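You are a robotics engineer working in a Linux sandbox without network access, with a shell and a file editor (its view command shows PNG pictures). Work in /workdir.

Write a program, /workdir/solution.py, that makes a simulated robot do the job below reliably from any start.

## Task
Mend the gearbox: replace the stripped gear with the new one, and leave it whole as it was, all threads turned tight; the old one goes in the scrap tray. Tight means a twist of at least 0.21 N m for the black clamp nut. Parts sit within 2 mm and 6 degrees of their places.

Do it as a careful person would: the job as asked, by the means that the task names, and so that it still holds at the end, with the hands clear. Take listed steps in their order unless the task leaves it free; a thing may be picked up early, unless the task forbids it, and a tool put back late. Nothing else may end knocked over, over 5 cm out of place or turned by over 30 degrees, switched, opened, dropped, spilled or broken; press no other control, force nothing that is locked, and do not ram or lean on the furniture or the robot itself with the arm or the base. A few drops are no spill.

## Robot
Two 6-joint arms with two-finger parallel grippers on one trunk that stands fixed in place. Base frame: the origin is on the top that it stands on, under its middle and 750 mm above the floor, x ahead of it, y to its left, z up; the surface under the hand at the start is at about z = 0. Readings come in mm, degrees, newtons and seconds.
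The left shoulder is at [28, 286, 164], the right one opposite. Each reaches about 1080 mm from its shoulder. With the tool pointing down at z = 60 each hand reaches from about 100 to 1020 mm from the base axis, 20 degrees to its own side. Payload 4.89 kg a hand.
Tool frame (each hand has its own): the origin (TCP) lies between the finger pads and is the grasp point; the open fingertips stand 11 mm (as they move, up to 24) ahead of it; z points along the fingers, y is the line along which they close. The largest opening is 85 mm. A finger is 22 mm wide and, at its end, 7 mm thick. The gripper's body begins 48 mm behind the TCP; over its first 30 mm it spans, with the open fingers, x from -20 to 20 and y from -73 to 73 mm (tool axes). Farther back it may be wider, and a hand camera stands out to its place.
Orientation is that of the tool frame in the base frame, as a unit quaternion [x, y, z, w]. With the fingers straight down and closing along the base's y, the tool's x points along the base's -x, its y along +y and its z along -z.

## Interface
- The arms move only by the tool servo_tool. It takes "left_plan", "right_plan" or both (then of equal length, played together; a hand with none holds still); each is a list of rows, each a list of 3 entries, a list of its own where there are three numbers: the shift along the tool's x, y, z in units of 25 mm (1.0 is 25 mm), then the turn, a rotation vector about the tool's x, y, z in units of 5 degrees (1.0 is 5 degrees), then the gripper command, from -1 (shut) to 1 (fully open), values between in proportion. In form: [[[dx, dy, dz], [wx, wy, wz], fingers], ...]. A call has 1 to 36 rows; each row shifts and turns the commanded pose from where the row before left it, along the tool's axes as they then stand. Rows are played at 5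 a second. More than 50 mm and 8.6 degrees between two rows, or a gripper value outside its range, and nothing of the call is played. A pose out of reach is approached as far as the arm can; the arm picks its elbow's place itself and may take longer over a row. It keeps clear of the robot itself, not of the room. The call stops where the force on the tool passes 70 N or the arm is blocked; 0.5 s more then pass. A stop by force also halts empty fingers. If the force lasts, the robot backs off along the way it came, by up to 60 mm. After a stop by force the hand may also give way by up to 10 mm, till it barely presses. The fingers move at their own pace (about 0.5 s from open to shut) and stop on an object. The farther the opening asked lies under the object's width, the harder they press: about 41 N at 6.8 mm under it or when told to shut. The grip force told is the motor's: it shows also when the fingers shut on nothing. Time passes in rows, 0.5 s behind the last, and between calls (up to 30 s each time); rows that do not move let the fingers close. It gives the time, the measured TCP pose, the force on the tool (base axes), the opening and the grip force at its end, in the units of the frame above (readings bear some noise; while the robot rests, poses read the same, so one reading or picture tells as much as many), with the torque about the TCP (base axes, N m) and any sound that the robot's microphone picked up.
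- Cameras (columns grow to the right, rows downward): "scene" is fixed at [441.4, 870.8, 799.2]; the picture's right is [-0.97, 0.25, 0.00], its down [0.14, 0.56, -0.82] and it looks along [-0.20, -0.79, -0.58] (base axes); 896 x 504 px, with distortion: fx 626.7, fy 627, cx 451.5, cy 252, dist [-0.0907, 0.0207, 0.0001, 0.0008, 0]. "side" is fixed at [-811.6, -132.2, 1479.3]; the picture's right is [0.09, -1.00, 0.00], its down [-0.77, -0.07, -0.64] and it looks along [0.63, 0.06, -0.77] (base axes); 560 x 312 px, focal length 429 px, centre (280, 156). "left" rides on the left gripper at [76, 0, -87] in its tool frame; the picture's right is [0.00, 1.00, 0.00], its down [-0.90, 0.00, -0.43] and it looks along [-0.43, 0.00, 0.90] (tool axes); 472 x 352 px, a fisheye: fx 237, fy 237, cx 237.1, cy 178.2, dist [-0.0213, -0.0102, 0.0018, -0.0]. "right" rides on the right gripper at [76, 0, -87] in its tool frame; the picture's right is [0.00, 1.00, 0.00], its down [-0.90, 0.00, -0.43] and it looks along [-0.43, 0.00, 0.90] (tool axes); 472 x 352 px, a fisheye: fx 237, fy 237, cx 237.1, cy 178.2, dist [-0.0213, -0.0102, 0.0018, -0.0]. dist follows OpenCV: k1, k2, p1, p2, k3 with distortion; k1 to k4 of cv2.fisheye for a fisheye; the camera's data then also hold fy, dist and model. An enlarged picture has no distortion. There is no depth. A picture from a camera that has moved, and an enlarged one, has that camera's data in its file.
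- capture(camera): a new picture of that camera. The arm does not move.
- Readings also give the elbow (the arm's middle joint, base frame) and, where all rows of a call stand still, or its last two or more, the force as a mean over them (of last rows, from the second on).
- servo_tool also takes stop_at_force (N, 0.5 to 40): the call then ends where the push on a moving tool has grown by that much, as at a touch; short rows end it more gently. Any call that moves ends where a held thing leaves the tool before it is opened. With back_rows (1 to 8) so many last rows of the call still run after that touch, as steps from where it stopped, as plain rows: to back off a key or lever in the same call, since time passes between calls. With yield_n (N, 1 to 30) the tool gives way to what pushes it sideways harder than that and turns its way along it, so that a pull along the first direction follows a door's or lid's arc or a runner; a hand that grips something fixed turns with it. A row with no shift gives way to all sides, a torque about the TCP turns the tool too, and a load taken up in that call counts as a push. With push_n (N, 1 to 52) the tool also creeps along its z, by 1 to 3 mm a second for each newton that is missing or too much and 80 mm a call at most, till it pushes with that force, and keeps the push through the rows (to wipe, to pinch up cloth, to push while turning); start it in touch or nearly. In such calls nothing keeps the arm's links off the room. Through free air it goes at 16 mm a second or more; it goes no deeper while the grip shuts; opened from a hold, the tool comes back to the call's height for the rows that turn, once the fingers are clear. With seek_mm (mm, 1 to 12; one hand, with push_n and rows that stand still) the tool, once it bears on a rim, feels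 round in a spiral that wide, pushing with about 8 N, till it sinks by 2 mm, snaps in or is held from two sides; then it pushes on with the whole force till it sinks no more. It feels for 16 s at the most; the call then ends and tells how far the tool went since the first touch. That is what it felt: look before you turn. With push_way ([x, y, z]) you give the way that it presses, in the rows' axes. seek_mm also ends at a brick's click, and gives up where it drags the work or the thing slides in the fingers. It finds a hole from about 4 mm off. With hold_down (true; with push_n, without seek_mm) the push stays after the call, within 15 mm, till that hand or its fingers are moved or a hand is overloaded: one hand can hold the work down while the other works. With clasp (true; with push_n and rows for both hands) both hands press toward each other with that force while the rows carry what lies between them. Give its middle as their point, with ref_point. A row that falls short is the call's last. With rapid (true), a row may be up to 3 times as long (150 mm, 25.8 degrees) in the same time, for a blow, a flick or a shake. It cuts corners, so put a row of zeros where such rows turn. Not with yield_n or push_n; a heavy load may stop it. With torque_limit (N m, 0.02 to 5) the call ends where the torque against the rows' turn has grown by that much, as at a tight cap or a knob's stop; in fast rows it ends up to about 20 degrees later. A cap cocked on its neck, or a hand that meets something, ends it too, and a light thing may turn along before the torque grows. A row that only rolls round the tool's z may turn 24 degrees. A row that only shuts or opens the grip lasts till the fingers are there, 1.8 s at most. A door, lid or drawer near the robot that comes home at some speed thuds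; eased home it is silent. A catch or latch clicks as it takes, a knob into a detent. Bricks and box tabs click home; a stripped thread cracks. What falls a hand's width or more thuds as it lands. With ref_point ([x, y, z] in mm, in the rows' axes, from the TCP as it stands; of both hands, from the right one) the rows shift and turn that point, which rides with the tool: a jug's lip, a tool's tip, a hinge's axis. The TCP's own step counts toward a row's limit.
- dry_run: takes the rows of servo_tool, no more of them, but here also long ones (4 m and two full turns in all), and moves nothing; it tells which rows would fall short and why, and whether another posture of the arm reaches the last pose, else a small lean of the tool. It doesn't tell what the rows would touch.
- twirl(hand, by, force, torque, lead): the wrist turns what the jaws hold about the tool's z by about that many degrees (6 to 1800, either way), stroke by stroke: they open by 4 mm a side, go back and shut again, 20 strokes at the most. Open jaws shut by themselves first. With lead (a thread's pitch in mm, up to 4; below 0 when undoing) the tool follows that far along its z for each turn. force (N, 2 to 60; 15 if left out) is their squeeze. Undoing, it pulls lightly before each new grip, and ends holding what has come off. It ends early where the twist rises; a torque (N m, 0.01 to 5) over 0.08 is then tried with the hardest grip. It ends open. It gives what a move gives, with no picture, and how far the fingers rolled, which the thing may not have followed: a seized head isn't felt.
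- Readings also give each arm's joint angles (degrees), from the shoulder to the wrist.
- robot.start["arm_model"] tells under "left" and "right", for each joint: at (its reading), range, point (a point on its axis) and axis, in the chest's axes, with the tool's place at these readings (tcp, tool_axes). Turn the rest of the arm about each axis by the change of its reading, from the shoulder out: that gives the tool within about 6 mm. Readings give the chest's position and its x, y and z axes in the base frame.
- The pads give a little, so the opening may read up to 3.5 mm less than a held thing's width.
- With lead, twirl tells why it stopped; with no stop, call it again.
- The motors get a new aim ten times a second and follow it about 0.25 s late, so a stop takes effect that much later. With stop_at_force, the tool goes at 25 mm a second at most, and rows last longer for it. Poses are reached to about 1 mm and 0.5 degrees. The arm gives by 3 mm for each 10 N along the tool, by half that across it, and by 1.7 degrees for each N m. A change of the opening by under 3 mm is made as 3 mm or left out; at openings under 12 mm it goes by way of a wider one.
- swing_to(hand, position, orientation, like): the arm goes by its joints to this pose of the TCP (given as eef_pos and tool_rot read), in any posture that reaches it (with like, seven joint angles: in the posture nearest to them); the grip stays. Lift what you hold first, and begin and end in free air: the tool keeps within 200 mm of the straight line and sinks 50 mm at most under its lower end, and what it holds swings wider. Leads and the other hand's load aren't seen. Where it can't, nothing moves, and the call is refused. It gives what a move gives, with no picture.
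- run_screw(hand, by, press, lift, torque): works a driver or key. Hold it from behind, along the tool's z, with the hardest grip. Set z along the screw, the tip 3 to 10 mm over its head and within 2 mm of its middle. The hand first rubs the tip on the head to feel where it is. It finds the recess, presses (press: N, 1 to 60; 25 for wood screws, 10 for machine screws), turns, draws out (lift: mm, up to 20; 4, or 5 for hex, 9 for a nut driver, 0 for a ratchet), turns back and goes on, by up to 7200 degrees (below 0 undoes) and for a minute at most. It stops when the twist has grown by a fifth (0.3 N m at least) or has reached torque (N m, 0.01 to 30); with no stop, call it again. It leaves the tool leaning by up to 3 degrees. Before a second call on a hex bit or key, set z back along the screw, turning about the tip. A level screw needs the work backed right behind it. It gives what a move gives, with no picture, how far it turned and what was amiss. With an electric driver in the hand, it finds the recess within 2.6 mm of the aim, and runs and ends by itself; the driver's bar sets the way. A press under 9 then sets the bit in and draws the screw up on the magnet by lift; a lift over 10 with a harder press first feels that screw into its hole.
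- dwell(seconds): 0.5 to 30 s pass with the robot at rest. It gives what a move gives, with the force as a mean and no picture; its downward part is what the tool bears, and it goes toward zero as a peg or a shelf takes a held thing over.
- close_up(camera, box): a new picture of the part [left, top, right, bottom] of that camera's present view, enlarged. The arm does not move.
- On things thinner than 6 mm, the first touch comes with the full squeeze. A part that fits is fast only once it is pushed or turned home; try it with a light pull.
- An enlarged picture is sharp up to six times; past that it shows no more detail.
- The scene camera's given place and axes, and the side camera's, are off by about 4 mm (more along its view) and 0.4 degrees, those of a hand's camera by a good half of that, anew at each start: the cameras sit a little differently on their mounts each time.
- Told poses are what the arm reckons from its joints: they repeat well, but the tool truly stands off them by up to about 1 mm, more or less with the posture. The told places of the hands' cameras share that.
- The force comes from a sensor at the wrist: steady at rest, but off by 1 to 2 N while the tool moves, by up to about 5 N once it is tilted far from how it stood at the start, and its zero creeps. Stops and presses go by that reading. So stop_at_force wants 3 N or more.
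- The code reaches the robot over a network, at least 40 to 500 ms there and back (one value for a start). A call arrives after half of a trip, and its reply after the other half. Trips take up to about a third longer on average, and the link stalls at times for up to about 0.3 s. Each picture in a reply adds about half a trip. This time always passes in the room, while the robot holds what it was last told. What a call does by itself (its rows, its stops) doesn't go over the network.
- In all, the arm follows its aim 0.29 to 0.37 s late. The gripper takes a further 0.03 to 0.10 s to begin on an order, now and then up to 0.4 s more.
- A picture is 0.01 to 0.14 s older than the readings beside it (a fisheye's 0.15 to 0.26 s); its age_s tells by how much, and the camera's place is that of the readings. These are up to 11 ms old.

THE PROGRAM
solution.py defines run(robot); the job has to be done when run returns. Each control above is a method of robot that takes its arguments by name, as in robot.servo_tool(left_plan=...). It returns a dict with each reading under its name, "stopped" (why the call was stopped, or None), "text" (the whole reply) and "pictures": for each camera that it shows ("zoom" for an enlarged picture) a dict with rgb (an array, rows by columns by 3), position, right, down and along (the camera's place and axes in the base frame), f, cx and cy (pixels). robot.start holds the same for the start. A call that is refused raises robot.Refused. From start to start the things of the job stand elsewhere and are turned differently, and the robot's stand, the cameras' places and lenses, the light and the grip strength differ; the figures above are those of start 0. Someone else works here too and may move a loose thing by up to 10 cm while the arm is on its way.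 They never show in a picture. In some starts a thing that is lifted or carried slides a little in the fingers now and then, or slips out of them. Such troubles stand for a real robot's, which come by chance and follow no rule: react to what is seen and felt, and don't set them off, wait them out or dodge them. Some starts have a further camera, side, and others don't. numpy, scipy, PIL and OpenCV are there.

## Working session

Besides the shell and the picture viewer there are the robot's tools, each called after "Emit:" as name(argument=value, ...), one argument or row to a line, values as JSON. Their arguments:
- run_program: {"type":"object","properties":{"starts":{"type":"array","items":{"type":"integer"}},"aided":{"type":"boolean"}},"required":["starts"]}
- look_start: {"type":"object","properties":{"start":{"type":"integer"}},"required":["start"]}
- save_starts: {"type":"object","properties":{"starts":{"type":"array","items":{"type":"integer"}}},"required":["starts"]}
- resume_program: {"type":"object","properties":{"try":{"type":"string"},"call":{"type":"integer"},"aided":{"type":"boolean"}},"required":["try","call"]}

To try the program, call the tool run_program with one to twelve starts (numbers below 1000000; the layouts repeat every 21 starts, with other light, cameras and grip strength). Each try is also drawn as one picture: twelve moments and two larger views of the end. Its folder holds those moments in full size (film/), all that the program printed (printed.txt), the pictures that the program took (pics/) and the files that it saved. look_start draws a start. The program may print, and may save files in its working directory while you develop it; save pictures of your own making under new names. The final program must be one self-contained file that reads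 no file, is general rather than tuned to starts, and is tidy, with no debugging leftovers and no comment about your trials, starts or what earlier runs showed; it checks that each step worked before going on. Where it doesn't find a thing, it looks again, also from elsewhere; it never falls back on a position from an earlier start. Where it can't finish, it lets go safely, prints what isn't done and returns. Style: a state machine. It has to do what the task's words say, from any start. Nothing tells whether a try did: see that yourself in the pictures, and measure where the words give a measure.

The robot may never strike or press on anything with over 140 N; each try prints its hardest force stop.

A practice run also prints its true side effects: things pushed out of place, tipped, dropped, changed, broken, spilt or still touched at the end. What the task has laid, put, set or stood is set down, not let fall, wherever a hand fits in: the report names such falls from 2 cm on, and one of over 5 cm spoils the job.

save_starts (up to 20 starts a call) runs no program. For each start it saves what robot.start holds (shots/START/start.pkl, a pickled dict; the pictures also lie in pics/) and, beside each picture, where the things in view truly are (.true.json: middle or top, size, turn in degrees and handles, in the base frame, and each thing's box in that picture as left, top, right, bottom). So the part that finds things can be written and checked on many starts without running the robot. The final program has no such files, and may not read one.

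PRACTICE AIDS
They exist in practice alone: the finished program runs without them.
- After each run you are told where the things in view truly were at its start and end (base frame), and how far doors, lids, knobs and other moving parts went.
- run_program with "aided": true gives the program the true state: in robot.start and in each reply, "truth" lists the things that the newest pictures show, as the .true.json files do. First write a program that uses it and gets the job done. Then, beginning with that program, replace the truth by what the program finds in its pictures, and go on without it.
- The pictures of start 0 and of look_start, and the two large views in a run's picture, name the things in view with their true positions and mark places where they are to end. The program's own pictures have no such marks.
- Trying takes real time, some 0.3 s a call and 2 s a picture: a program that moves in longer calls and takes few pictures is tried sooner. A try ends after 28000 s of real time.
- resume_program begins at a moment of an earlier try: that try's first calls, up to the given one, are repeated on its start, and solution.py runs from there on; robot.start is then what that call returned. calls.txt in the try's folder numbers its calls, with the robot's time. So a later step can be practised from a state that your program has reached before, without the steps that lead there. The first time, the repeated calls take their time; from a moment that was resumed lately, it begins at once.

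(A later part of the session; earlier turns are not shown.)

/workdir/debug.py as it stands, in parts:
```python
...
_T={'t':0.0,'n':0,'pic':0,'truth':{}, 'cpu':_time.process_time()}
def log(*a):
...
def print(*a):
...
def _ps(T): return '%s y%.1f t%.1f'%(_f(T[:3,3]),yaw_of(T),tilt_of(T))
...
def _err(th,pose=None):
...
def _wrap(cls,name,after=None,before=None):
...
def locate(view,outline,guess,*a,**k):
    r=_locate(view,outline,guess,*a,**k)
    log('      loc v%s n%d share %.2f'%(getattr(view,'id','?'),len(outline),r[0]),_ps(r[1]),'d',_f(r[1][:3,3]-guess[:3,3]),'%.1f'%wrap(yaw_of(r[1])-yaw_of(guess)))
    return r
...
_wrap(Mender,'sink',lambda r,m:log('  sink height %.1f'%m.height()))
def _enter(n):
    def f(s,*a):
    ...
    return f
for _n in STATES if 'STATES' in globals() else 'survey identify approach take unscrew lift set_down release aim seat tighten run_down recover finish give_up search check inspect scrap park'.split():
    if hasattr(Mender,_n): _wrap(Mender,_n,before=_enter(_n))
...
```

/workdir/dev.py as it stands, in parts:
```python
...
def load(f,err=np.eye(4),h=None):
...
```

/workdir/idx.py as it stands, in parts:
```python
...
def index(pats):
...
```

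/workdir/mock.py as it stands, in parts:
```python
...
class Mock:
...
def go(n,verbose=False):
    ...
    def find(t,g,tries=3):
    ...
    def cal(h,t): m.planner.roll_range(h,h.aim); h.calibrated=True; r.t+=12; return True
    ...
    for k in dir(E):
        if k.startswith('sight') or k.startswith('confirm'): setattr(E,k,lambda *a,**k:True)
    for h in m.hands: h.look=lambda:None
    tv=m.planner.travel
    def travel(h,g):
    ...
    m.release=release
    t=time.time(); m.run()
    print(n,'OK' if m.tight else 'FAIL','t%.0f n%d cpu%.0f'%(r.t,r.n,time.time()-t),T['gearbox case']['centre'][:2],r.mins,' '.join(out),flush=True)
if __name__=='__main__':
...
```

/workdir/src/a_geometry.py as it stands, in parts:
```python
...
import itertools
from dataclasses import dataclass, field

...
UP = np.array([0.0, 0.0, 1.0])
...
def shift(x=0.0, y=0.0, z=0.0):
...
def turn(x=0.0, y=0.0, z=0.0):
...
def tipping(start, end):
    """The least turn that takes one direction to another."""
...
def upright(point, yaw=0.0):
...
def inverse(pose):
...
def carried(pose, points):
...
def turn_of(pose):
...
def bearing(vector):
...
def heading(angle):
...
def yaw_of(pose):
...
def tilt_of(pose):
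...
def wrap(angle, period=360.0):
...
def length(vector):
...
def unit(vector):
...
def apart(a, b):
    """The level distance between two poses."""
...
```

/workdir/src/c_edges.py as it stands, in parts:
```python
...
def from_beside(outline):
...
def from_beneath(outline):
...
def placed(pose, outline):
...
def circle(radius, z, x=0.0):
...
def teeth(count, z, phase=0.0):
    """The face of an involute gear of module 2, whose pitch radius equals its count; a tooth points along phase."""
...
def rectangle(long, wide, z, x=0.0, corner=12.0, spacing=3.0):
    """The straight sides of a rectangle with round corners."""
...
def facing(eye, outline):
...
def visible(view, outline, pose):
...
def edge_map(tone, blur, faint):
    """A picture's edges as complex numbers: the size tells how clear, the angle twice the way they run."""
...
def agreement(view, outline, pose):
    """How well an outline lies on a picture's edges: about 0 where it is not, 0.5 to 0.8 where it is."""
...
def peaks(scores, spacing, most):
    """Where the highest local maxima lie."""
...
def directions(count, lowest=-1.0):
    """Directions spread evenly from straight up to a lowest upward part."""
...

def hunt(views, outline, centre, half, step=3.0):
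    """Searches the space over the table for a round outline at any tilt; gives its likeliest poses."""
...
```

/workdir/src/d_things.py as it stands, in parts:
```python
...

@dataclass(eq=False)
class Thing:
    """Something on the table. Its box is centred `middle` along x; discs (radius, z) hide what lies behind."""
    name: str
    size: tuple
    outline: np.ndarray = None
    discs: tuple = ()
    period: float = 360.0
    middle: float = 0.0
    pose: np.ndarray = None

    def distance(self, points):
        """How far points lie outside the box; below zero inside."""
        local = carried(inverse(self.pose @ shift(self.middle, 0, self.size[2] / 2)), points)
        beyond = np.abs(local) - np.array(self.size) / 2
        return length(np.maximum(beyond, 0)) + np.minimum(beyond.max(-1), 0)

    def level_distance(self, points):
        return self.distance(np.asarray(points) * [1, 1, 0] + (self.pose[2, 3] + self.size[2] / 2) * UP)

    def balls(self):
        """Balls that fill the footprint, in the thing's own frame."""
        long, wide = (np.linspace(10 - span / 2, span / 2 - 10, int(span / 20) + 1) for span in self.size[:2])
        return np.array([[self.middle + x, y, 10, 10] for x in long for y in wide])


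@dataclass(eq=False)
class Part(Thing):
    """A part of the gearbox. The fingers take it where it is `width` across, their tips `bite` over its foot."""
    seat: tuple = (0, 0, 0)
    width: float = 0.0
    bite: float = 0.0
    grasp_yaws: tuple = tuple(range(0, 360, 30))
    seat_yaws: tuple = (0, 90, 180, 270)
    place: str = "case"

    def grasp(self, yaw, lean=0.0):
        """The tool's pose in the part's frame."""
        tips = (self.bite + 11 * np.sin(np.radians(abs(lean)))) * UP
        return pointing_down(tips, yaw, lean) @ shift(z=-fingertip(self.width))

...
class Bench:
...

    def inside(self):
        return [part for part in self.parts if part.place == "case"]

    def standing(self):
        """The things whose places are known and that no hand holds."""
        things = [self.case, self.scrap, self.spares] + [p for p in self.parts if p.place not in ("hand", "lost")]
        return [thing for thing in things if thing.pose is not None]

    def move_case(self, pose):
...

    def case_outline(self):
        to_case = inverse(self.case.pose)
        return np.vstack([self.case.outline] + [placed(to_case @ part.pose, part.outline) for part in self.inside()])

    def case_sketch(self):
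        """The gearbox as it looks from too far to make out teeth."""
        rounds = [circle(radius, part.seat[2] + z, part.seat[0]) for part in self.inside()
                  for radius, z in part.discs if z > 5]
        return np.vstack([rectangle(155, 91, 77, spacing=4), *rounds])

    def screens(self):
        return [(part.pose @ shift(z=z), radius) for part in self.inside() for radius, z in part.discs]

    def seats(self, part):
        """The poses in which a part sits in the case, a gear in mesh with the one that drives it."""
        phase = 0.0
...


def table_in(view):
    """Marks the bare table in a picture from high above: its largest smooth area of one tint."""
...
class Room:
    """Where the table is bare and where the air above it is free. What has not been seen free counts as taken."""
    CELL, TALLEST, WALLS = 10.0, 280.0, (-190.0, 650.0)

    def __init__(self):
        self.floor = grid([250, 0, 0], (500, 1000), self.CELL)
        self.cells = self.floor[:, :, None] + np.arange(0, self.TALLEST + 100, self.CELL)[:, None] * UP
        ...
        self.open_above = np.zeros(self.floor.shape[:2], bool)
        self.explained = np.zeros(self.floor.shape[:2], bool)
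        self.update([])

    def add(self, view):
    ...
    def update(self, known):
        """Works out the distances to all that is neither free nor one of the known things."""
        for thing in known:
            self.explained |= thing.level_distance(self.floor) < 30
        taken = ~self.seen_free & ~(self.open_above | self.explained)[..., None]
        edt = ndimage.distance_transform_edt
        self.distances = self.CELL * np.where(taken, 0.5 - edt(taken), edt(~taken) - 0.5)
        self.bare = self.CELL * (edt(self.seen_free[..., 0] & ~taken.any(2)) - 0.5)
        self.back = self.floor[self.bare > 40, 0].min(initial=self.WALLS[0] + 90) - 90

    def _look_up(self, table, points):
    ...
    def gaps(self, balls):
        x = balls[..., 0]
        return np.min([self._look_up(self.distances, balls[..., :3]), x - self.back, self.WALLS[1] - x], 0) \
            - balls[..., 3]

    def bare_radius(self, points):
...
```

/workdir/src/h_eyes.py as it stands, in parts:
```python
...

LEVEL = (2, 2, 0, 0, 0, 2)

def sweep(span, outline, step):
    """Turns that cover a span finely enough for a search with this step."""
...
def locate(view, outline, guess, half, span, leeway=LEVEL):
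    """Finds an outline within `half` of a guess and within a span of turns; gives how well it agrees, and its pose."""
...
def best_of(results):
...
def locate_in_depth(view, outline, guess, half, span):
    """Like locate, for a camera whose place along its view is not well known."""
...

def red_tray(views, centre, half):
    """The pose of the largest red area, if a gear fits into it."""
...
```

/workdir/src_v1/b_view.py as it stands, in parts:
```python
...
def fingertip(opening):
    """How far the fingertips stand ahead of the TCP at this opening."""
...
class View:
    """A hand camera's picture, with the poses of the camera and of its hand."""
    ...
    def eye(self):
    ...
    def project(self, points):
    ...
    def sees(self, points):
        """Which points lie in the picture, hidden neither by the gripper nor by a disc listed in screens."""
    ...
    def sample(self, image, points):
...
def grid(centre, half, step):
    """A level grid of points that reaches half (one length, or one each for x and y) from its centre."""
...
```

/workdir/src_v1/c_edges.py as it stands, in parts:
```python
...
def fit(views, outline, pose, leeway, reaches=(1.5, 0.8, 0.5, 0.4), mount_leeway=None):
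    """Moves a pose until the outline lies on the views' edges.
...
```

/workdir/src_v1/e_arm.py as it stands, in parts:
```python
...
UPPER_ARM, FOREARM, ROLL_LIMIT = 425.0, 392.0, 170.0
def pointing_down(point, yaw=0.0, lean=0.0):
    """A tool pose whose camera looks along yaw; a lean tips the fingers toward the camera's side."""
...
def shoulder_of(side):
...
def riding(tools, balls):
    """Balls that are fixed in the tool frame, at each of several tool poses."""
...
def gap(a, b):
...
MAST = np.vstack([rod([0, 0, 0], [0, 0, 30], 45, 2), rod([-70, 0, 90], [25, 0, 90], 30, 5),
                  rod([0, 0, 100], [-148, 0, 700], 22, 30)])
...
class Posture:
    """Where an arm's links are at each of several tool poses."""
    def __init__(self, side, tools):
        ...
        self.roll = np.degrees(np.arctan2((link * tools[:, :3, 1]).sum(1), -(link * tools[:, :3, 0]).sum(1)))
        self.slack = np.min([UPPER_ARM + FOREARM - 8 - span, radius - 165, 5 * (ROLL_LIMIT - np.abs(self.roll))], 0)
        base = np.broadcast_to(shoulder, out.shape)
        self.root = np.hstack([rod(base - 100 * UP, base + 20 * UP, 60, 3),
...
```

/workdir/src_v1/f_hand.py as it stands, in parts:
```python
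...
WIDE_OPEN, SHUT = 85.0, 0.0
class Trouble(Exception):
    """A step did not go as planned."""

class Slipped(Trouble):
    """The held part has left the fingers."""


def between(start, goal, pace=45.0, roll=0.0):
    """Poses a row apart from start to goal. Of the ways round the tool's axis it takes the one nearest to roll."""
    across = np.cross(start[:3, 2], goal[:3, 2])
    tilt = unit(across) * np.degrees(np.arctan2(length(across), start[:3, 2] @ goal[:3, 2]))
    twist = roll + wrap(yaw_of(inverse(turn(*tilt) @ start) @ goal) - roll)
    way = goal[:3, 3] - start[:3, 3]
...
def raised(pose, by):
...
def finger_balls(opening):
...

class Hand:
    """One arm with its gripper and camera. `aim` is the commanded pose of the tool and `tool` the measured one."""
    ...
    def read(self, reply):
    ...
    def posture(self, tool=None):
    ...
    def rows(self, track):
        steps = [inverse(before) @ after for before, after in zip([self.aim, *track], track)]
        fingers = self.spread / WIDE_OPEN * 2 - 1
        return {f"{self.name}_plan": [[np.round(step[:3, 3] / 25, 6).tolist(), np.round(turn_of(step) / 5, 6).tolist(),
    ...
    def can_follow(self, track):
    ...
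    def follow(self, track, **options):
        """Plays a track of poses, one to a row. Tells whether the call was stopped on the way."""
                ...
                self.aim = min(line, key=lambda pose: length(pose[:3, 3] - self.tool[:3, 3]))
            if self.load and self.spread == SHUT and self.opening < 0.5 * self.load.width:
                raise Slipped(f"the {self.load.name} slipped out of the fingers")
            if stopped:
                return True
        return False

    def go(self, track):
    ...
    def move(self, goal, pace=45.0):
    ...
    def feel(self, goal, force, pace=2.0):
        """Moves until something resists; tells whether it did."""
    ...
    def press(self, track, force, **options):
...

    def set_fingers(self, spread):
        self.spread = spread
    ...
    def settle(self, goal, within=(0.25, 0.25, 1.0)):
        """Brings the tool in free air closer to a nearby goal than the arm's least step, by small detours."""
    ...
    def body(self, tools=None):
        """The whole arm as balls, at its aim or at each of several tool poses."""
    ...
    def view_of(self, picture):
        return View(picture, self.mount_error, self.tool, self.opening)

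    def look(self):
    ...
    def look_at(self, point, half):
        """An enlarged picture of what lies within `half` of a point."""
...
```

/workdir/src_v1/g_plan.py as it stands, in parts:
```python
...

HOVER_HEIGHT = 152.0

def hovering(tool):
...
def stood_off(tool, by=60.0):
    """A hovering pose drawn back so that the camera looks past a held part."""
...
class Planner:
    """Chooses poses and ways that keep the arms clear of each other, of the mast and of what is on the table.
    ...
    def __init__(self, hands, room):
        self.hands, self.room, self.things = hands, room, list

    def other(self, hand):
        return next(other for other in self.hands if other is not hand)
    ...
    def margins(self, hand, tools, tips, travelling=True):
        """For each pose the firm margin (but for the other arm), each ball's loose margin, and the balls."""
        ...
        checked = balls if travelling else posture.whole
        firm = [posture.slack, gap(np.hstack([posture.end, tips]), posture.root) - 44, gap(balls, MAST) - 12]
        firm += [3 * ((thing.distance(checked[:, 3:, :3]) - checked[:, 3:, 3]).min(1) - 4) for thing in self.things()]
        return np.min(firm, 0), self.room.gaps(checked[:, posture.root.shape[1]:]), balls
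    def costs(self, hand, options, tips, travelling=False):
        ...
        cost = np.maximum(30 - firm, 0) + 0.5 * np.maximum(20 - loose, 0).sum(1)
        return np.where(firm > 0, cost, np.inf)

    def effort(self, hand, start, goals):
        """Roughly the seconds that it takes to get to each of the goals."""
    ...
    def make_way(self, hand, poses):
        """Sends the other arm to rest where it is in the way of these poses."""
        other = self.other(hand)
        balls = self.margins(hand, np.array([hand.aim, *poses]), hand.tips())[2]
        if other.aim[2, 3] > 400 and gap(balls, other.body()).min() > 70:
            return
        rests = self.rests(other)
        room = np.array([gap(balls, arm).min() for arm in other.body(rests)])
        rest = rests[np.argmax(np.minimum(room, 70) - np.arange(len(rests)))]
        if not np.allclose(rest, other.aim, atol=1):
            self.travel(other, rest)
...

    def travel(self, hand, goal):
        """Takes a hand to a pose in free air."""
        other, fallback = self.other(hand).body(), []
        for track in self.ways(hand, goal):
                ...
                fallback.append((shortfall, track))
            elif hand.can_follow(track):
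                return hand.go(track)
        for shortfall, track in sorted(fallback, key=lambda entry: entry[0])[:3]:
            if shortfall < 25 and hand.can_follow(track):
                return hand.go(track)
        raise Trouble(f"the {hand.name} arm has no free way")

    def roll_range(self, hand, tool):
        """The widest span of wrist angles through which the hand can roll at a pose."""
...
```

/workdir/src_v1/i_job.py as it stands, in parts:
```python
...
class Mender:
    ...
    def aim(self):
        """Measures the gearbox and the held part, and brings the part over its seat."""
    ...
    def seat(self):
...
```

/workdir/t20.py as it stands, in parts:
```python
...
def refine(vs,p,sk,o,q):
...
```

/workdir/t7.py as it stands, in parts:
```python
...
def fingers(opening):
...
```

```bash
cd /workdir && python3 - <<'E'
s=open('src/c_edges.py').read()
s=s[:s.index("def hunt(")]+'''def rim_clues(view, cells, ways, toothed):
    """For each way and cell, how much a picture suggests a rim there. Teeth show as edges that run all ways."""
    def spread(image, mm):
        return ndimage.gaussian_filter(image, mm * scale)

    scale, spots = view.scale(cells.mean((0, 1, 2))), view.project(cells)
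    found = edge_map(view.tone, 0.3 * scale, 0.025 / scale)
    common = spread(found, 1.7)
    clues = spread(np.abs(found), 1.7) - np.abs(common) if toothed else common / (np.abs(common) + 0.2)
    clues = ndimage.map_coordinates(clues - spread(clues, 6), np.moveaxis(spots, -1, 0)[::-1], order=1)
    if toothed:
        return clues
    slopes = np.stack([(view.project(cells + axis) - spots) @ [1, 1j] for axis in np.eye(3)], -1) / scale
    shadows = ((slopes @ way) ** 2 for way in ways)
    return np.array([np.float32((clues.conj() * shadow).real / np.maximum(np.abs(shadow), 0.5)) for shadow in shadows])


def hunt(views, rims, toothed, centre, half, step):
    """Searches a box over the table for a part's round rims at any tilt; gives its likeliest poses."""
    margin = int(length(rims[:, 0]).max() / step) + 1
    ticks = [middle + step * np.arange(-reach // step - margin, reach // step + margin + 1)
             for middle, reach in zip(centre, half)]
    cells = np.stack(np.meshgrid(*ticks, indexing="ij"), -1)
    ways = directions(1 if toothed else 40, 0.0)
    clues = np.zeros((len(ways), *cells.shape[:3]), np.float32)
    for view in views:
        clues += rim_clues(view, cells, ways, toothed)
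    clues[..., ticks[2] < -1.5 * step] = -1
    inside = cells[(slice(margin, -margin),) * 3]
    found = []
    for axes in np.split(directions(120), 6):
        scores = np.zeros((len(axes), *inside.shape[:3]), np.float32)
        for score, axis in zip(scores, axes):
            shape = placed(tipping(UP, axis), rims)
            shown = sum(facing(view.eye - centre, shape) for view in views) > len(views) / 3
            for point, tangent, _ in shape[shown]:
                corner = np.round(point / step).astype(int) + margin
                score += clues[np.abs(ways @ tangent).argmax()][tuple(map(slice, corner, corner + score.shape))]
            score /= np.sqrt(max(shown.sum(), 1))
        found += [shift(*inside[peak]) @ tipping(UP, axes[scores[(..., *peak)].argmax()])
                  for peak in peaks(scores.max(0), 7, 5)]
    return found


'''
open('src/c_edges.py','w').write(s)

s=open('src/d_things.py').read()
a=s.index("@dataclass(eq=False)\nclass Part"); b=s.index("    def inside(self)")
s=s[:a]+'''@dataclass(eq=False)
class Grasp:
    """The tool's pose in a part's frame, and how wide the part is between the fingers."""
    tool: np.ndarray
    width: float
    lean: float


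@dataclass(eq=False)
class Part(Thing):
    """A part of the gearbox. The fingers take it where it is `width` across, their tips `bite` over its foot.

    Its place is "case", "table", "scrap" or "hand" when all is well, and "lost", "fallen" or "askew" when not.
    """
    rims: np.ndarray = None
    underside: np.ndarray = None
    seat: tuple = (0, 0, 0)
    width: float = 0.0
    bite: float = 0.0
    foot_width: float = 0.0
    grasp_yaws: tuple = tuple(range(0, 360, 30))
    seat_yaws: tuple = (0, 90, 180, 270)
    place: str = "case"

    @property
    def toothed(self):
        return 0 < self.period < 360

    def centre(self, pose):
        return carried(pose, self.size[2] / 2 * UP)

    def outline_at(self, pose):
        return self.outline if tilt_of(pose) < 30 else np.vstack([self.outline, self.underside])

    def screens(self, pose):
        return [(pose @ shift(z=z), radius) for radius, z in self.discs]

    def grasp(self, yaw, lean=0.0):
        ledge = self.size[1] > self.width
        tips = (self.bite + 11 * ledge * np.sin(np.radians(abs(lean)))) * UP
        return Grasp(pointing_down(tips, yaw, lean) @ shift(z=-fingertip(self.width)), self.width, lean)

    def foot_grasp(self, yaw, lean):
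        tips = (5 * np.sin(np.radians(abs(lean))) - 9) * UP
        tool = turn(x=180) @ pointing_down(tips, yaw, lean) @ shift(z=-fingertip(self.foot_width))
        return Grasp(tool, self.foot_width, lean)

    def grasps(self, most_lean):
        """The grasps that come from above, as the part lies now."""
        ways = list(itertools.product(self.grasp_yaws, range(-most_lean, most_lean + 1, 15)))
        grasps = [self.grasp(yaw, lean) for yaw, lean in ways if abs(lean) <= 30 or self.size[2] > 25]
        grasps += [self.foot_grasp(yaw, lean) for yaw, lean in ways if self.foot_width]
        return [grasp for grasp in grasps if tilt_of(self.pose @ grasp.tool) > 128]


def wheel_rims(count, top):
    return np.vstack([circle(count, 7), circle(12, top), from_beneath(circle(count, 1))])


def middle_gear(name, place):
    return Part(name, (60, 60, 20.2), np.vstack([teeth(28, 8, 180 / 28), teeth(12, 20.2), circle(4.1, 20.2)]),
                discs=((29, 0), (29, 8), (13, 20.2)), period=90, rims=wheel_rims(28, 20.2),
                underside=from_beneath(np.vstack([teeth(28, 0, 180 / 28), circle(4.1, 0)])), seat=(-16, 0, 54.3),
                width=26.6, bite=10.8, foot_width=59.3, grasp_yaws=tuple(range(15, 360, 30)), place=place)


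def output_gear():
    return Part("output gear", (76, 76, 33), np.vstack([teeth(36, 8, 5), circle(11.8, 32.5), circle(4.05, 33)]),
                discs=((37, 0), (37, 8), (12, 20), (11, 32.5)), period=10, rims=wheel_rims(36, 33),
                underside=from_beneath(np.vstack([teeth(36, 0, 5), circle(4.1, 0)])), seat=(32, 0, 65),
                width=24, bite=13, foot_width=75.3)


def clear_cover():
    boss = np.vstack([circle(18.8, 15.55), circle(12.2, 16)])
    outline = np.vstack([rectangle(156, 92, 3.7, -32, spacing=4), boss, circle(3.45, 4, -48)])
    return Part("cover", (156, 92, 16), outline, discs=((18.5, 4), (18.5, 15.55)), middle=-32,
                rims=np.vstack([boss, from_beside(circle(19, 4))]), underside=from_beneath(outline), seat=(32, 0, 76),
                width=38, bite=6, seat_yaws=(0,))


def clamp_nut():
    top, bottom, foot = circle(14.75, 25), circle(14.85, 14.8), circle(7.3, 0)
    outline = np.vstack([top, from_beside(bottom), circle(3.25, 26)])
    underside = np.vstack([from_beside(np.vstack([top, foot])), from_beneath(np.vstack([bottom, foot, circle(4, 0)]))])
    return Part("clamp nut", (30, 30, 26), outline, discs=((7, 0), (7, 7), (14.5, 14.8), (14.5, 25)), period=0,
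                rims=np.vstack([outline, underside]), underside=underside, seat=(-16, 0, 80),
                width=30, bite=15, foot_width=15, seat_yaws=tuple(range(0, 360, 30)))


class Bench:
    """The things of the job and where they are."""
    TRAY_FLOOR, CASE_FLOOR = 4.0, 54.0

    def __init__(self):
        shafts = np.vstack([circle(3.0, 67.2, -56), circle(2.0, 86.7, -16), circle(3.05, 90.1, 32), circle(9, 65, 32)])
        self.case = Thing("gearbox", (170, 104, 90), np.vstack([shafts, rectangle(147.8, 84.5, 76, corner=6)]))
        self.scrap = Thing("scrap tray", (150, 130, 51), rectangle(149, 129, 24))
        self.spares = Thing("spares tray", (150, 130, 41), rectangle(149, 129, 14))
        self.pinion = Part("pinion", (27, 27, 10), teeth(12, 10), ((13, 10),), period=30, seat=(-56, 0, 54.2))
        self.old = middle_gear("stripped gear", "case")
        self.new = middle_gear("new gear", "lost")
        self.output, self.cover, self.nut = output_gear(), clear_cover(), clamp_nut()
        self.parts = [self.pinion, self.old, self.new, self.output, self.cover, self.nut]
        self.case.pose = np.eye(4)
        for part in self.inside():
            part.pose = shift(*part.seat)

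'''+s[b:]
s=s.replace('''        things = [self.case, self.scrap, self.spares] + [p for p in self.parts if p.place not in ("hand", "lost")]
        return [thing for thing in things if thing.pose is not None]
''','''        parts = [part for part in self.parts if part.place not in ("hand", "lost", "fallen")]
        return [self.case, self.scrap, self.spares, *parts]
''')
s=s.replace('''    def case_outline(self):
        to_case = inverse(self.case.pose)
        return np.vstack([self.case.outline] + [placed(to_case @ part.pose, part.outline) for part in self.inside()])
''','''    def case_outline(self, with_gears=True):
        parts = [placed(inverse(self.case.pose) @ part.pose, part.outline) for part in self.inside()
                 if with_gears or not part.toothed]
        return np.vstack([self.case.outline, *parts])
''')
s=s.replace("for radius, z in part.discs if z > 5]","for radius, z in part.discs if z > 7]")
s=s.replace('''        return [(part.pose @ shift(z=z), radius) for part in self.inside() for radius, z in part.discs]
''','''        return [screen for part in self.inside() for screen in part.screens(part.pose)]

    def clutter(self, part):
        """Points on all that the fingers may meet around a part."""
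        floor = self.nut.seat[2] if self.cover.place == "case" else self.CASE_FLOOR
        sheets = [grid(part.pose[:3, 3] * [1, 1, 0], 70, 5), carried(self.case.pose, grid(floor * UP, (75, 45), 5))]
        return np.vstack([sheet.reshape(-1, 3) for sheet in sheets]
                         + [carried(thing.pose, thing.outline[:, 0]) for thing in self.standing() if thing is not part])

    def is_seated(self, part):
        off = inverse(self.case.pose @ shift(*part.seat)) @ part.pose
        return length(off[:3, 3]) < 1.6 and tilt_of(off) < 4 and (part is not self.cover or abs(yaw_of(off)) < 2.5)

    def place_of(self, part):
        """What a part's pose says about its place."""
        if self.is_seated(part):
            return "case"
        if tilt_of(part.pose) * part.size[0] > 150 or part.pose[2, 3] > self.TRAY_FLOOR + 2:
            return "askew"
        return "scrap" if part is self.old and self.scrap.level_distance(part.pose[:3, 3]) < -10 else "table"

    def floor_under(self, pose):
        return self.TRAY_FLOOR * any(tray.level_distance(pose[:3, 3]) < 0 for tray in (self.scrap, self.spares))
''')
s=s.replace('''CELL, TALLEST, WALLS = 10.0, 280.0, (-190.0, 650.0)''','''CELL, TALLEST, BEHIND_STAND, WALLS = 10.0, 280.0, -80.0, (-190.0, 650.0)''').replace("grid([250, 0, 0], (500, 1000), self.CELL)","grid([170, 0, 0], (580, 1000), self.CELL)")
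s=s.replace('''        self.back = self.floor[self.bare > 40, 0].min(initial=self.WALLS[0] + 90) - 90
''','''        self.back = self._back_wall()

    def _back_wall(self):
        """A stand at the table's edge has the room behind it; where the table goes on, a wall may close it off."""
        x = self.floor[:, 0, 0]
        edge = x[(x < 0) & ((self.bare > 0).sum(1) < 12)].max(initial=x[0]) + self.CELL
        return edge + 12 if edge < self.BEHIND_STAND else self.WALLS[0]
''')
s=s.replace('''        x = balls[..., 0]
        return np.min([self._look_up(self.distances, balls[..., :3]), x - self.back, self.WALLS[1] - x], 0) \\
            - balls[..., 3]
''','''        return np.minimum(self._look_up(self.distances, balls[..., :3]), self.WALLS[1] - balls[..., 0]) - balls[..., 3]
''')
open('src/d_things.py','w').write(s)

s=open('src/e_arm.py').read()
s=s.replace('''        self.slack = np.min([UPPER_ARM + FOREARM - 8 - span, radius - 165, 5 * (ROLL_LIMIT - np.abs(self.roll))], 0)
''','''        self.slack = np.min([UPPER_ARM + FOREARM - 8 - span, radius - 165, 5 * (ROLL_LIMIT - np.abs(self.roll)),
                             300 * (0.92 - np.abs((axis * inward).sum(1)))], 0)
''')
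open('src/e_arm.py','w').write(s)

s=open('src/f_hand.py').read()
s=s.replace('''class Slipped(Trouble):
    """The held part has left the fingers."""
''','''class Missing(Trouble):
    """A thing is not where it was thought to be."""

    def __init__(self, thing):
        super().__init__(f"the {thing.name} is not where it was expected")
        self.thing = thing
''')
s=s.replace('''    across = np.cross(start[:3, 2], goal[:3, 2])
    tilt = unit(across) * np.degrees(np.arctan2(length(across), start[:3, 2] @ goal[:3, 2]))
''','''    tilt = turn_of(tipping(start[:3, 2], goal[:3, 2]))
''')
s=s.replace('''class Hand:''','''def finger_room(tool, width, points):
    """How far points stay from fingers that come down on something this wide."""
    x, y, z = carried(inverse(tool), points).T
    behind = fingertip(width) - z
    return np.max([np.abs(x) - 11, np.abs(y) - width / 2 - 14 - 0.3 * behind, -behind], 0).min()


class Hand:''')
s=s.replace("fingers = self.spread / WIDE_OPEN * 2 - 1","fingers = min(self.spread / WIDE_OPEN * 2 - 1, 1.0)")
s=s.replace('''            if self.load and self.spread == SHUT and self.opening < 0.5 * self.load.width:
                raise Slipped(f"the {self.load.name} slipped out of the fingers")
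            if stopped:
                return True
        return False
''','''            if self.load and self.spread == SHUT and self.opening < 3:
                self.lose_load(start)
            if stopped:
                return True
        return False

    def lose_load(self, start):
        """Notes that the held part has fallen, a little way back from where the hand has stopped."""
        part, back = self.load, (start - self.tool)[:3, 3]
        point = (self.tool @ self.hold)[:3, 3] + unit(back) * min(length(back) / 2, 50)
        part.pose, part.place, self.load = shift(*point[:2]), "fallen", None
        raise Trouble(f"the {part.name} slipped out of the fingers")

    def grip(self, part, width):
        """Shuts the fingers on a part; opens them again if what they close on is not as wide as it should be."""
        self.set_fingers(SHUT)
        if abs(self.opening - width) > 3:
            self.set_fingers(max(self.opening, width) + 12)
            return False
        self.load, self.hold = part, inverse(self.tool) @ part.pose
        self.hold[1, 3] = 0
        return True

    def let_go(self):
        self.set_fingers(self.opening + 12)
        self.load = None
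''')
open('src/f_hand.py','w').write(s)

s=open('src/g_plan.py').read()
s=s.replace('''        self.hands, self.room, self.things = hands, room, list
''','''        self.hands, self.room, self.things = hands, room, list
        self.failed = []
''')
s=s.replace('''gap(balls, MAST) - 12]
''','''gap(balls, MAST) - 12,
                (balls[..., 0] - balls[..., 3]).min(1) - self.room.back,
                (posture.end[..., 2] - posture.end[..., 3]).min(1) - 8]
''')
s=s.replace('''        return np.where(firm > 0, cost, np.inf)
''','''        return np.where(firm > 0, cost + 100 * self.failures(hand, options).sum(1), np.inf)

    def failures(self, hand, tools):
        """How often the hand has come to grief at each of these poses."""
        return sum(((np.abs(tools - pose) < [0.25, 0.25, 0.1, 15]).all((-2, -1))
                    for who, pose in self.failed if who is hand), np.zeros(tools.shape[:-2]))
''')
s=s.replace('''        balls = self.margins(hand, np.array([hand.aim, *poses]), hand.tips())[2]
        if other.aim[2, 3] > 400 and gap(balls, other.body()).min() > 70:
            return
        rests = self.rests(other)
        room = np.array([gap(balls, arm).min() for arm in other.body(rests)])
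        rest = rests[np.argmax(np.minimum(room, 70) - np.arange(len(rests)))]
''','''        ends, way = hand.body(np.array([hand.aim, *poses])), hand.body(np.array(next(self.ways(hand, poses[0]))))
        rests = np.array([other.aim] * int(other.aim[2, 3] > 410) + list(self.rests(other)))
        room = [min(gap(ends, arm).min(), 70) + 0.2 * min(gap(way, arm).min(), 70) for arm in other.body(rests)]
        rest = rests[np.argmax(room - np.arange(len(rests)) - 20 * self.failures(other, rests))]
''')
s=s.replace('''            if shortfall < 25 and hand.can_follow(track):
                return hand.go(track)
        raise Trouble(f"the {hand.name} arm has no free way")
''','''            if shortfall < 25 + 5 * len(self.failed) and hand.can_follow(track):
                return track
        return None

    def travel(self, hand, goal):
        """Takes a hand to a pose in free air."""
        track = self.free_way(hand, goal)
        if track is None or hand.follow(track + track[-1:]):
            self.failed += [(hand, goal), (self.other(hand), self.other(hand).aim)]
            raise Trouble(f"the {hand.name} arm found no free way")

    def meeting(self, giver, grasps):
        """A pose in the air for the giver's load, and the grasp by which the other hand can take it there."""
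        taker = self.other(giver)
        places = itertools.product((200, 280, 360), (-80, 0, 80), (220, 380), range(0, 360, 30), range(0, 360, 90))
        options = [(upright(point, yaw) @ turn(y=90) @ turn(z=roll), grasp)
                   for *point, yaw, roll in places for grasp in grasps]
        giving = np.array([pose @ inverse(giver.hold) for pose, _ in options])
        taking = np.array([pose @ grasp.tool for pose, grasp in options])
        firm = gap(Posture(giver.side, giving).whole, Posture(taker.side, taking).whole) - 50
        costs = 0.05 * giving[:, 2, 3]
        for (hand, tools), back in itertools.product(((giver, giving), (taker, taking)), (0, HANDOVER_GAP)):
            tools = tools @ shift(z=-back)
            margin, loose, _ = self.margins(hand, tools, hand.tips())
            firm = np.minimum(firm, margin)
            costs += np.maximum(30 - loose.min(1), 0) + 100 * self.failures(hand, tools)
        if firm.max() <= 0:
            raise Trouble("the hands have no room to meet")
        return options[np.where(firm > 0, costs + np.maximum(80 - firm, 0), np.inf).argmin()]
''').replace('''    def travel(self, hand, goal):
        """Takes a hand to a pose in free air."""
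        other, fallback''','''    def free_way(self, hand, goal):
        other, fallback''').replace('''            elif hand.can_follow(track):
                return hand.go(track)''','''            elif hand.can_follow(track):
                return track''').replace("HOVER_HEIGHT = 152.0","HOVER_HEIGHT, HANDOVER_GAP = 152.0, 70.0")
open('src/g_plan.py','w').write(s)
s=open('src/a_geometry.py').read()
s=s.replace("import dataclass, field","import dataclass")
open('src/a_geometry.py','w').write(s)
E
```

```text
(no output)
```

```bash
cd /workdir && python3 - <<'E'
s=open('src/d_things.py').read()
a=s.index("\n    def floor_under"); b=s.index("\n    def seats(")
s=s[:a]+s[b:]
s=s.replace("        self.explained = np.zeros(self.floor.shape[:2], bool)\n","").replace('''        for thing in known:
            self.explained |= thing.level_distance(self.floor) < 30
        taken = ~self.seen_free & ~(self.open_above | self.explained)[..., None]
''','''        harmless = np.any([self.open_above] + [thing.level_distance(self.floor) < 30 for thing in known], 0)
        taken = ~self.seen_free & ~harmless[..., None]
''')
open('src/d_things.py','w').write(s)

s=open('src/h_eyes.py').read()
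head=s[:s.index("def red_tray(")].replace("LEVEL = (2, 2, 0, 0, 0, 2)","LEVEL, IN_FINGERS, ANYHOW = (2, 2, 0, 0, 0, 2), (1, 1, 0.5, 0.5, 0.5, 2), (4, 4, 4, 15, 15, 3)\nSURE = 0.33")
open('src/h_eyes.py','w').write(head+'''def refine(views, part, guess):
    """Fits a part to several views from a rough pose; gives the weight of the evidence, the agreement and the pose."""
    outline = np.vstack([part.outline, part.underside])
    for view in views:
        view.screens = []
    pose = guess if part.toothed else fit(views, part.rims, guess, ANYHOW, (3, 2, 2))
    if part.period:
        squarest = max(views, key=lambda view: view.sees(pose[:3, 3]) * abs(unit(view.eye - pose[:3, 3]) @ pose[:3, 2]))
        pose = locate(squarest, outline, pose, 4, part.period, ANYHOW)[1]
    for reaches in ((2, 1.5, 1.5), (1, 1, 0.7, 0.5)):
        pose = fit(views, outline, pose, ANYHOW, reaches)
        for view in views:
            view.screens = part.screens(pose)
    shares = np.array([agreement(view, outline, pose) for view in views])
    return shares @ np.sqrt([len(visible(view, outline, pose)) for view in views]), shares.mean(), pose


def red_area(view, points):
    """Marks the red points of a grid; a dull red, as of a reflection, does not count."""
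    r, g, b = np.moveaxis(view.sample(view.tone, points), -1, 0)
    red = (r - g > 0.45) & (g - b < 0.3 * (r - g)) & view.sees(points)
    return red & (r - g > 0.6 * np.median((r - g)[red])) if red.any() else red


def red_tray(views, centre, half):
    """The pose of the largest red area, if a gear fits into it."""
    points = grid([*centre[:2], 10], half, 3)
    red = ndimage.binary_fill_holes(np.any([red_area(view, points) for view in views], 0))
    depth = 3 * ndimage.distance_transform_edt(red)
    if depth.max() < 45:
        return None
    areas = ndimage.label(depth > 30)[0]
    (x, y), (long, wide), angle = cv2.minAreaRect(points[areas == areas.flat[depth.argmax()], :2].astype(np.float32))
    return upright([x, y, 0], angle + 90 * (wide > long))


class Eyes:
    """Keeps the bench up to date from the hand cameras' pictures."""

    def __init__(self, bench, room, planner):
        self.bench, self.room, self.planner = bench, room, planner
        self.overviews = []

    def overlook(self, hand):
        self.overviews.append(hand.look())
        self.room.add(self.overviews[-1])

    def guesses(self, thing):
        """The likeliest poses of the gearbox or of the spares tray in the overviews."""
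        middle, half = shift(x=300), (300, 820)
        if thing is self.bench.case:
            found = search(self.overviews, self.bench.case_sketch(), middle, half, 3, np.arange(0, 360, 4), 3)
            return [pose for _, pose in found]

        def is_light(pose):
            points = grid(pose[:3, 3], 30, 10)
            return any(view.sample(view.tone, points).mean() > np.median(view.tone[table_in(view)])
                       for view in self.overviews if view.sees(points).all())

        outline = np.vstack([thing.outline, circle(29, 10)])
        found = search(self.overviews, outline, middle, half, 3, np.arange(0, 180, 3), 8)
        return sorted((pose for _, pose in found), key=lambda pose: not is_light(pose))

    def vantages(self, point, slant=0.0):
        """Takes a hand to look down on a point from high above, each time from another side."""
        views = list(itertools.product(range(0, 360, 30), (15, 0, -15)))
        tools = np.array([pointing_down(point, yaw, lean) @ shift(14, 0, -300) for yaw, lean in views])
        leans, taken = np.array([0.6 * abs(15 - lean - slant) for _, lean in views]), []
        for _ in range(3):
            options = []
            for hand in self.planner.hands:
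                costs = self.planner.costs(hand, tools[:, None], hand.tips(), travelling=True) + leans
                costs += self.planner.effort(hand, hand.aim, tools) + 100 * bool(hand.load)
                costs += 4 * slant * (not hand.calibrated)
                costs += sum(60 * np.maximum(tools[:, :3, 0] @ side, 0) for side in taken)
                options.append((-costs.min(), hand, tools[costs.argmin()]))
            merit, hand, tool = best_of(options)
            if merit == -np.inf:
                return
            taken.append(tool[:3, 0])
            self.planner.make_way(hand, [tool])
            self.planner.travel(hand, tool)
            yield hand

    def find(self, thing, guess, tries=3):
        """Looks from high above for a thing that stands upright around a guessed pose. Tells whether it is there."""
        point = guess[:3, 3] + thing.size[2] / 2 * UP
        for hand in itertools.islice(self.vantages(point), tries):
            if thing is self.bench.scrap:
                pose = red_tray([hand.look()], point, 240)
                if pose is not None:
                    thing.pose = pose
                    return True
                continue
            view = hand.look_at(point, 170)
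            if thing is self.bench.case:
                found = search([view], self.bench.case_sketch(), guess, 130, 2, np.arange(0, 360, 3))[0][1]
                outline = self.bench.case_outline(with_gears=False)
            else:
                outline, step = thing.outline, 2.0 if thing is self.bench.cover else 0.8
                found = search([view], outline, guess, 135, step, sweep(thing.period, outline, step))[0][1]
            view = hand.look_at(carried(found, outline[:, 0].mean(0)), thing.size[0] / 2 + 15)
            share, pose = locate_in_depth(view, outline, found, 8, thing.period if thing.period < 360 else 8)
            pose = raised(pose, guess[2, 3] - pose[2, 3])
            if share > SURE and not self.is_another(thing, pose):
                self.note(thing, pose)
                return True
        return False

    def is_another(self, thing, pose):
        """Tells whether what was taken for a thing at this pose is one of the known parts."""
        return any(length(part.centre(part.pose) - thing.centre(pose)) < 11 for part in self.bench.standing()
                   if isinstance(thing, Part) and isinstance(part, Part) and part is not thing)

    def sightings(self, part, centre, half, step):
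        """Looks into a box from three sides. Gives the agreement and the pose of what may be the part, best first."""
        reach = min(1.2 * half[0] + part.size[0] / 2, 200)
        views = [hand.look_at(centre, reach) for hand in self.vantages(centre, slant=25)]
        if not views:
            return []
        found = [refine(views, part, guess) for guess in hunt(views, part.rims, part.toothed, centre, half, step)]
        found.sort(key=lambda entry: -entry[0])
        if part.toothed:
            found += [refine(views, part, pose @ shift(z=8) @ turn(x=180)) for _, _, pose in found[:4]]
        distinct = []
        for _, share, pose in sorted(found, key=lambda entry: -entry[0]):
            if not self.is_another(part, pose) and all(apart(pose, other) > 25 for _, other in distinct):
                distinct.append((share, pose))
        return distinct

    def seek(self, part, point):
        """Looks for a part that may lie anyhow around a point. Tells whether it is there."""
        for _, guess in self.sightings(part, np.array([*point[:2], 52]), (150, 150, 54), 3.0)[:2]:
            for share, pose in self.sightings(part, part.centre(guess), (24, 24, 24), 1.5)[:1]:
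                if share > 0.8 * SURE:
                    part.pose = pose
                    return True
        return False

    def note(self, thing, pose):
        if thing is self.bench.case:
            self.bench.move_case(pose)
        else:
            thing.pose = pose

    def calibrate(self, hand, thing):
        """Works out how the camera sits on its hand, from a thing seen at several angles of the wrist."""
        is_case = thing is self.bench.case
        outline = self.bench.case_outline(with_gears=False) if is_case else thing.outline
        home, views, poses = hand.aim, [], []
        low, high = self.planner.roll_range(hand, home)
        present = hand.posture().roll[0]
        middle = np.clip(present, low + 110, high - 110) if high - low > 220 else (low + high) / 2
        for roll in np.clip(middle + np.array([-110, 0, 110]) * (1 if present < middle else -1), low, high):
            hand.roll(roll - hand.posture().roll[0])
            hand.follow([hand.aim])
            views.append(hand.look_at(carried(thing.pose, outline[:, 0].mean(0)), thing.size[0] / 2 + 12))
            share, pose = locate_in_depth(views[-1], outline, thing.pose, 14, thing.period if thing.period < 360 else 5)
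            poses.append(pose)
            if share < 0.8 * SURE:
                raise Missing(thing)
        hand.roll(present - hand.posture().roll[0])
        hand.follow([home])
        terms = np.vstack([np.hstack([np.eye(3)[:, :2], -view.pose[:3, :3]]) for view in views])
        seen = np.concatenate([pose[:3, 3] - thing.pose[2, 3] * UP for pose in poses])
        solution, misfit = np.linalg.lstsq(terms, seen, rcond=None)[:2]
        if misfit.sum() > 6:
            raise Missing(thing)
        for view in views:
            view.pose = view.pose @ shift(*solution[2:])
        self.note(thing, upright([*solution[:2], thing.pose[2, 3]], yaw_of(poses[1])))
        for view in views:
            view.screens = self.bench.screens()
        if is_case:
            self.read_gears(views[1])
            outline = self.bench.case_outline()
        pose, error = fit(views, outline, thing.pose, LEVEL, mount_leeway=(1.5, 1.5, 1.5, 0.25, 0.25, 0.25))
        self.note(thing, pose)
        hand.mount_error, hand.calibrated = hand.mount_error @ shift(*solution[2:]) @ error, True

    def read_gears(self, view):
        """Notes how the gears in the case are turned. One of them at least has to show on its shaft."""
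        shares = []
        for part in self.bench.inside():
            if part.toothed:
                share, pose = locate(view, part.outline, part.pose, 1.5, part.period, (0.5, 0.5, 0, 0, 0, 2))
                shares.append(share)
                if share > 0.6 * SURE:
                    part.pose = upright(part.pose[:3, 3], yaw_of(pose))
        if max(shares) < SURE:
            raise Missing(self.bench.case)

    def sight_case(self, hand):
        """Measures the gearbox and the gears in it from close by."""
        bench, case = self.bench, self.bench.case
        view = hand.look_at(carried(case.pose, [-8, 0, 76]), 88)
        share, pose = locate(view, bench.case_outline(with_gears=False), case.pose, 14, 16)
        if share < 0.6 * SURE:
            raise Missing(case)
        bench.move_case(pose)
        view.screens += bench.screens()
        self.read_gears(view)
        bench.move_case(fit([view], bench.case_outline(), case.pose, LEVEL))

    def sight(self, hand, part):
        """Measures a part that stands under the hand."""
        bench, inside = self.bench, part.place == "case"
        if not hand.calibrated:
            self.calibrate(hand, bench.case if inside else part)
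        if inside:
            self.sight_case(hand)
        view = hand.look_at(carried(part.pose, [part.middle / 2, 0, part.size[2] / 2]), min(part.size[0] / 2 + 18, 85))
        view.screens = bench.screens()
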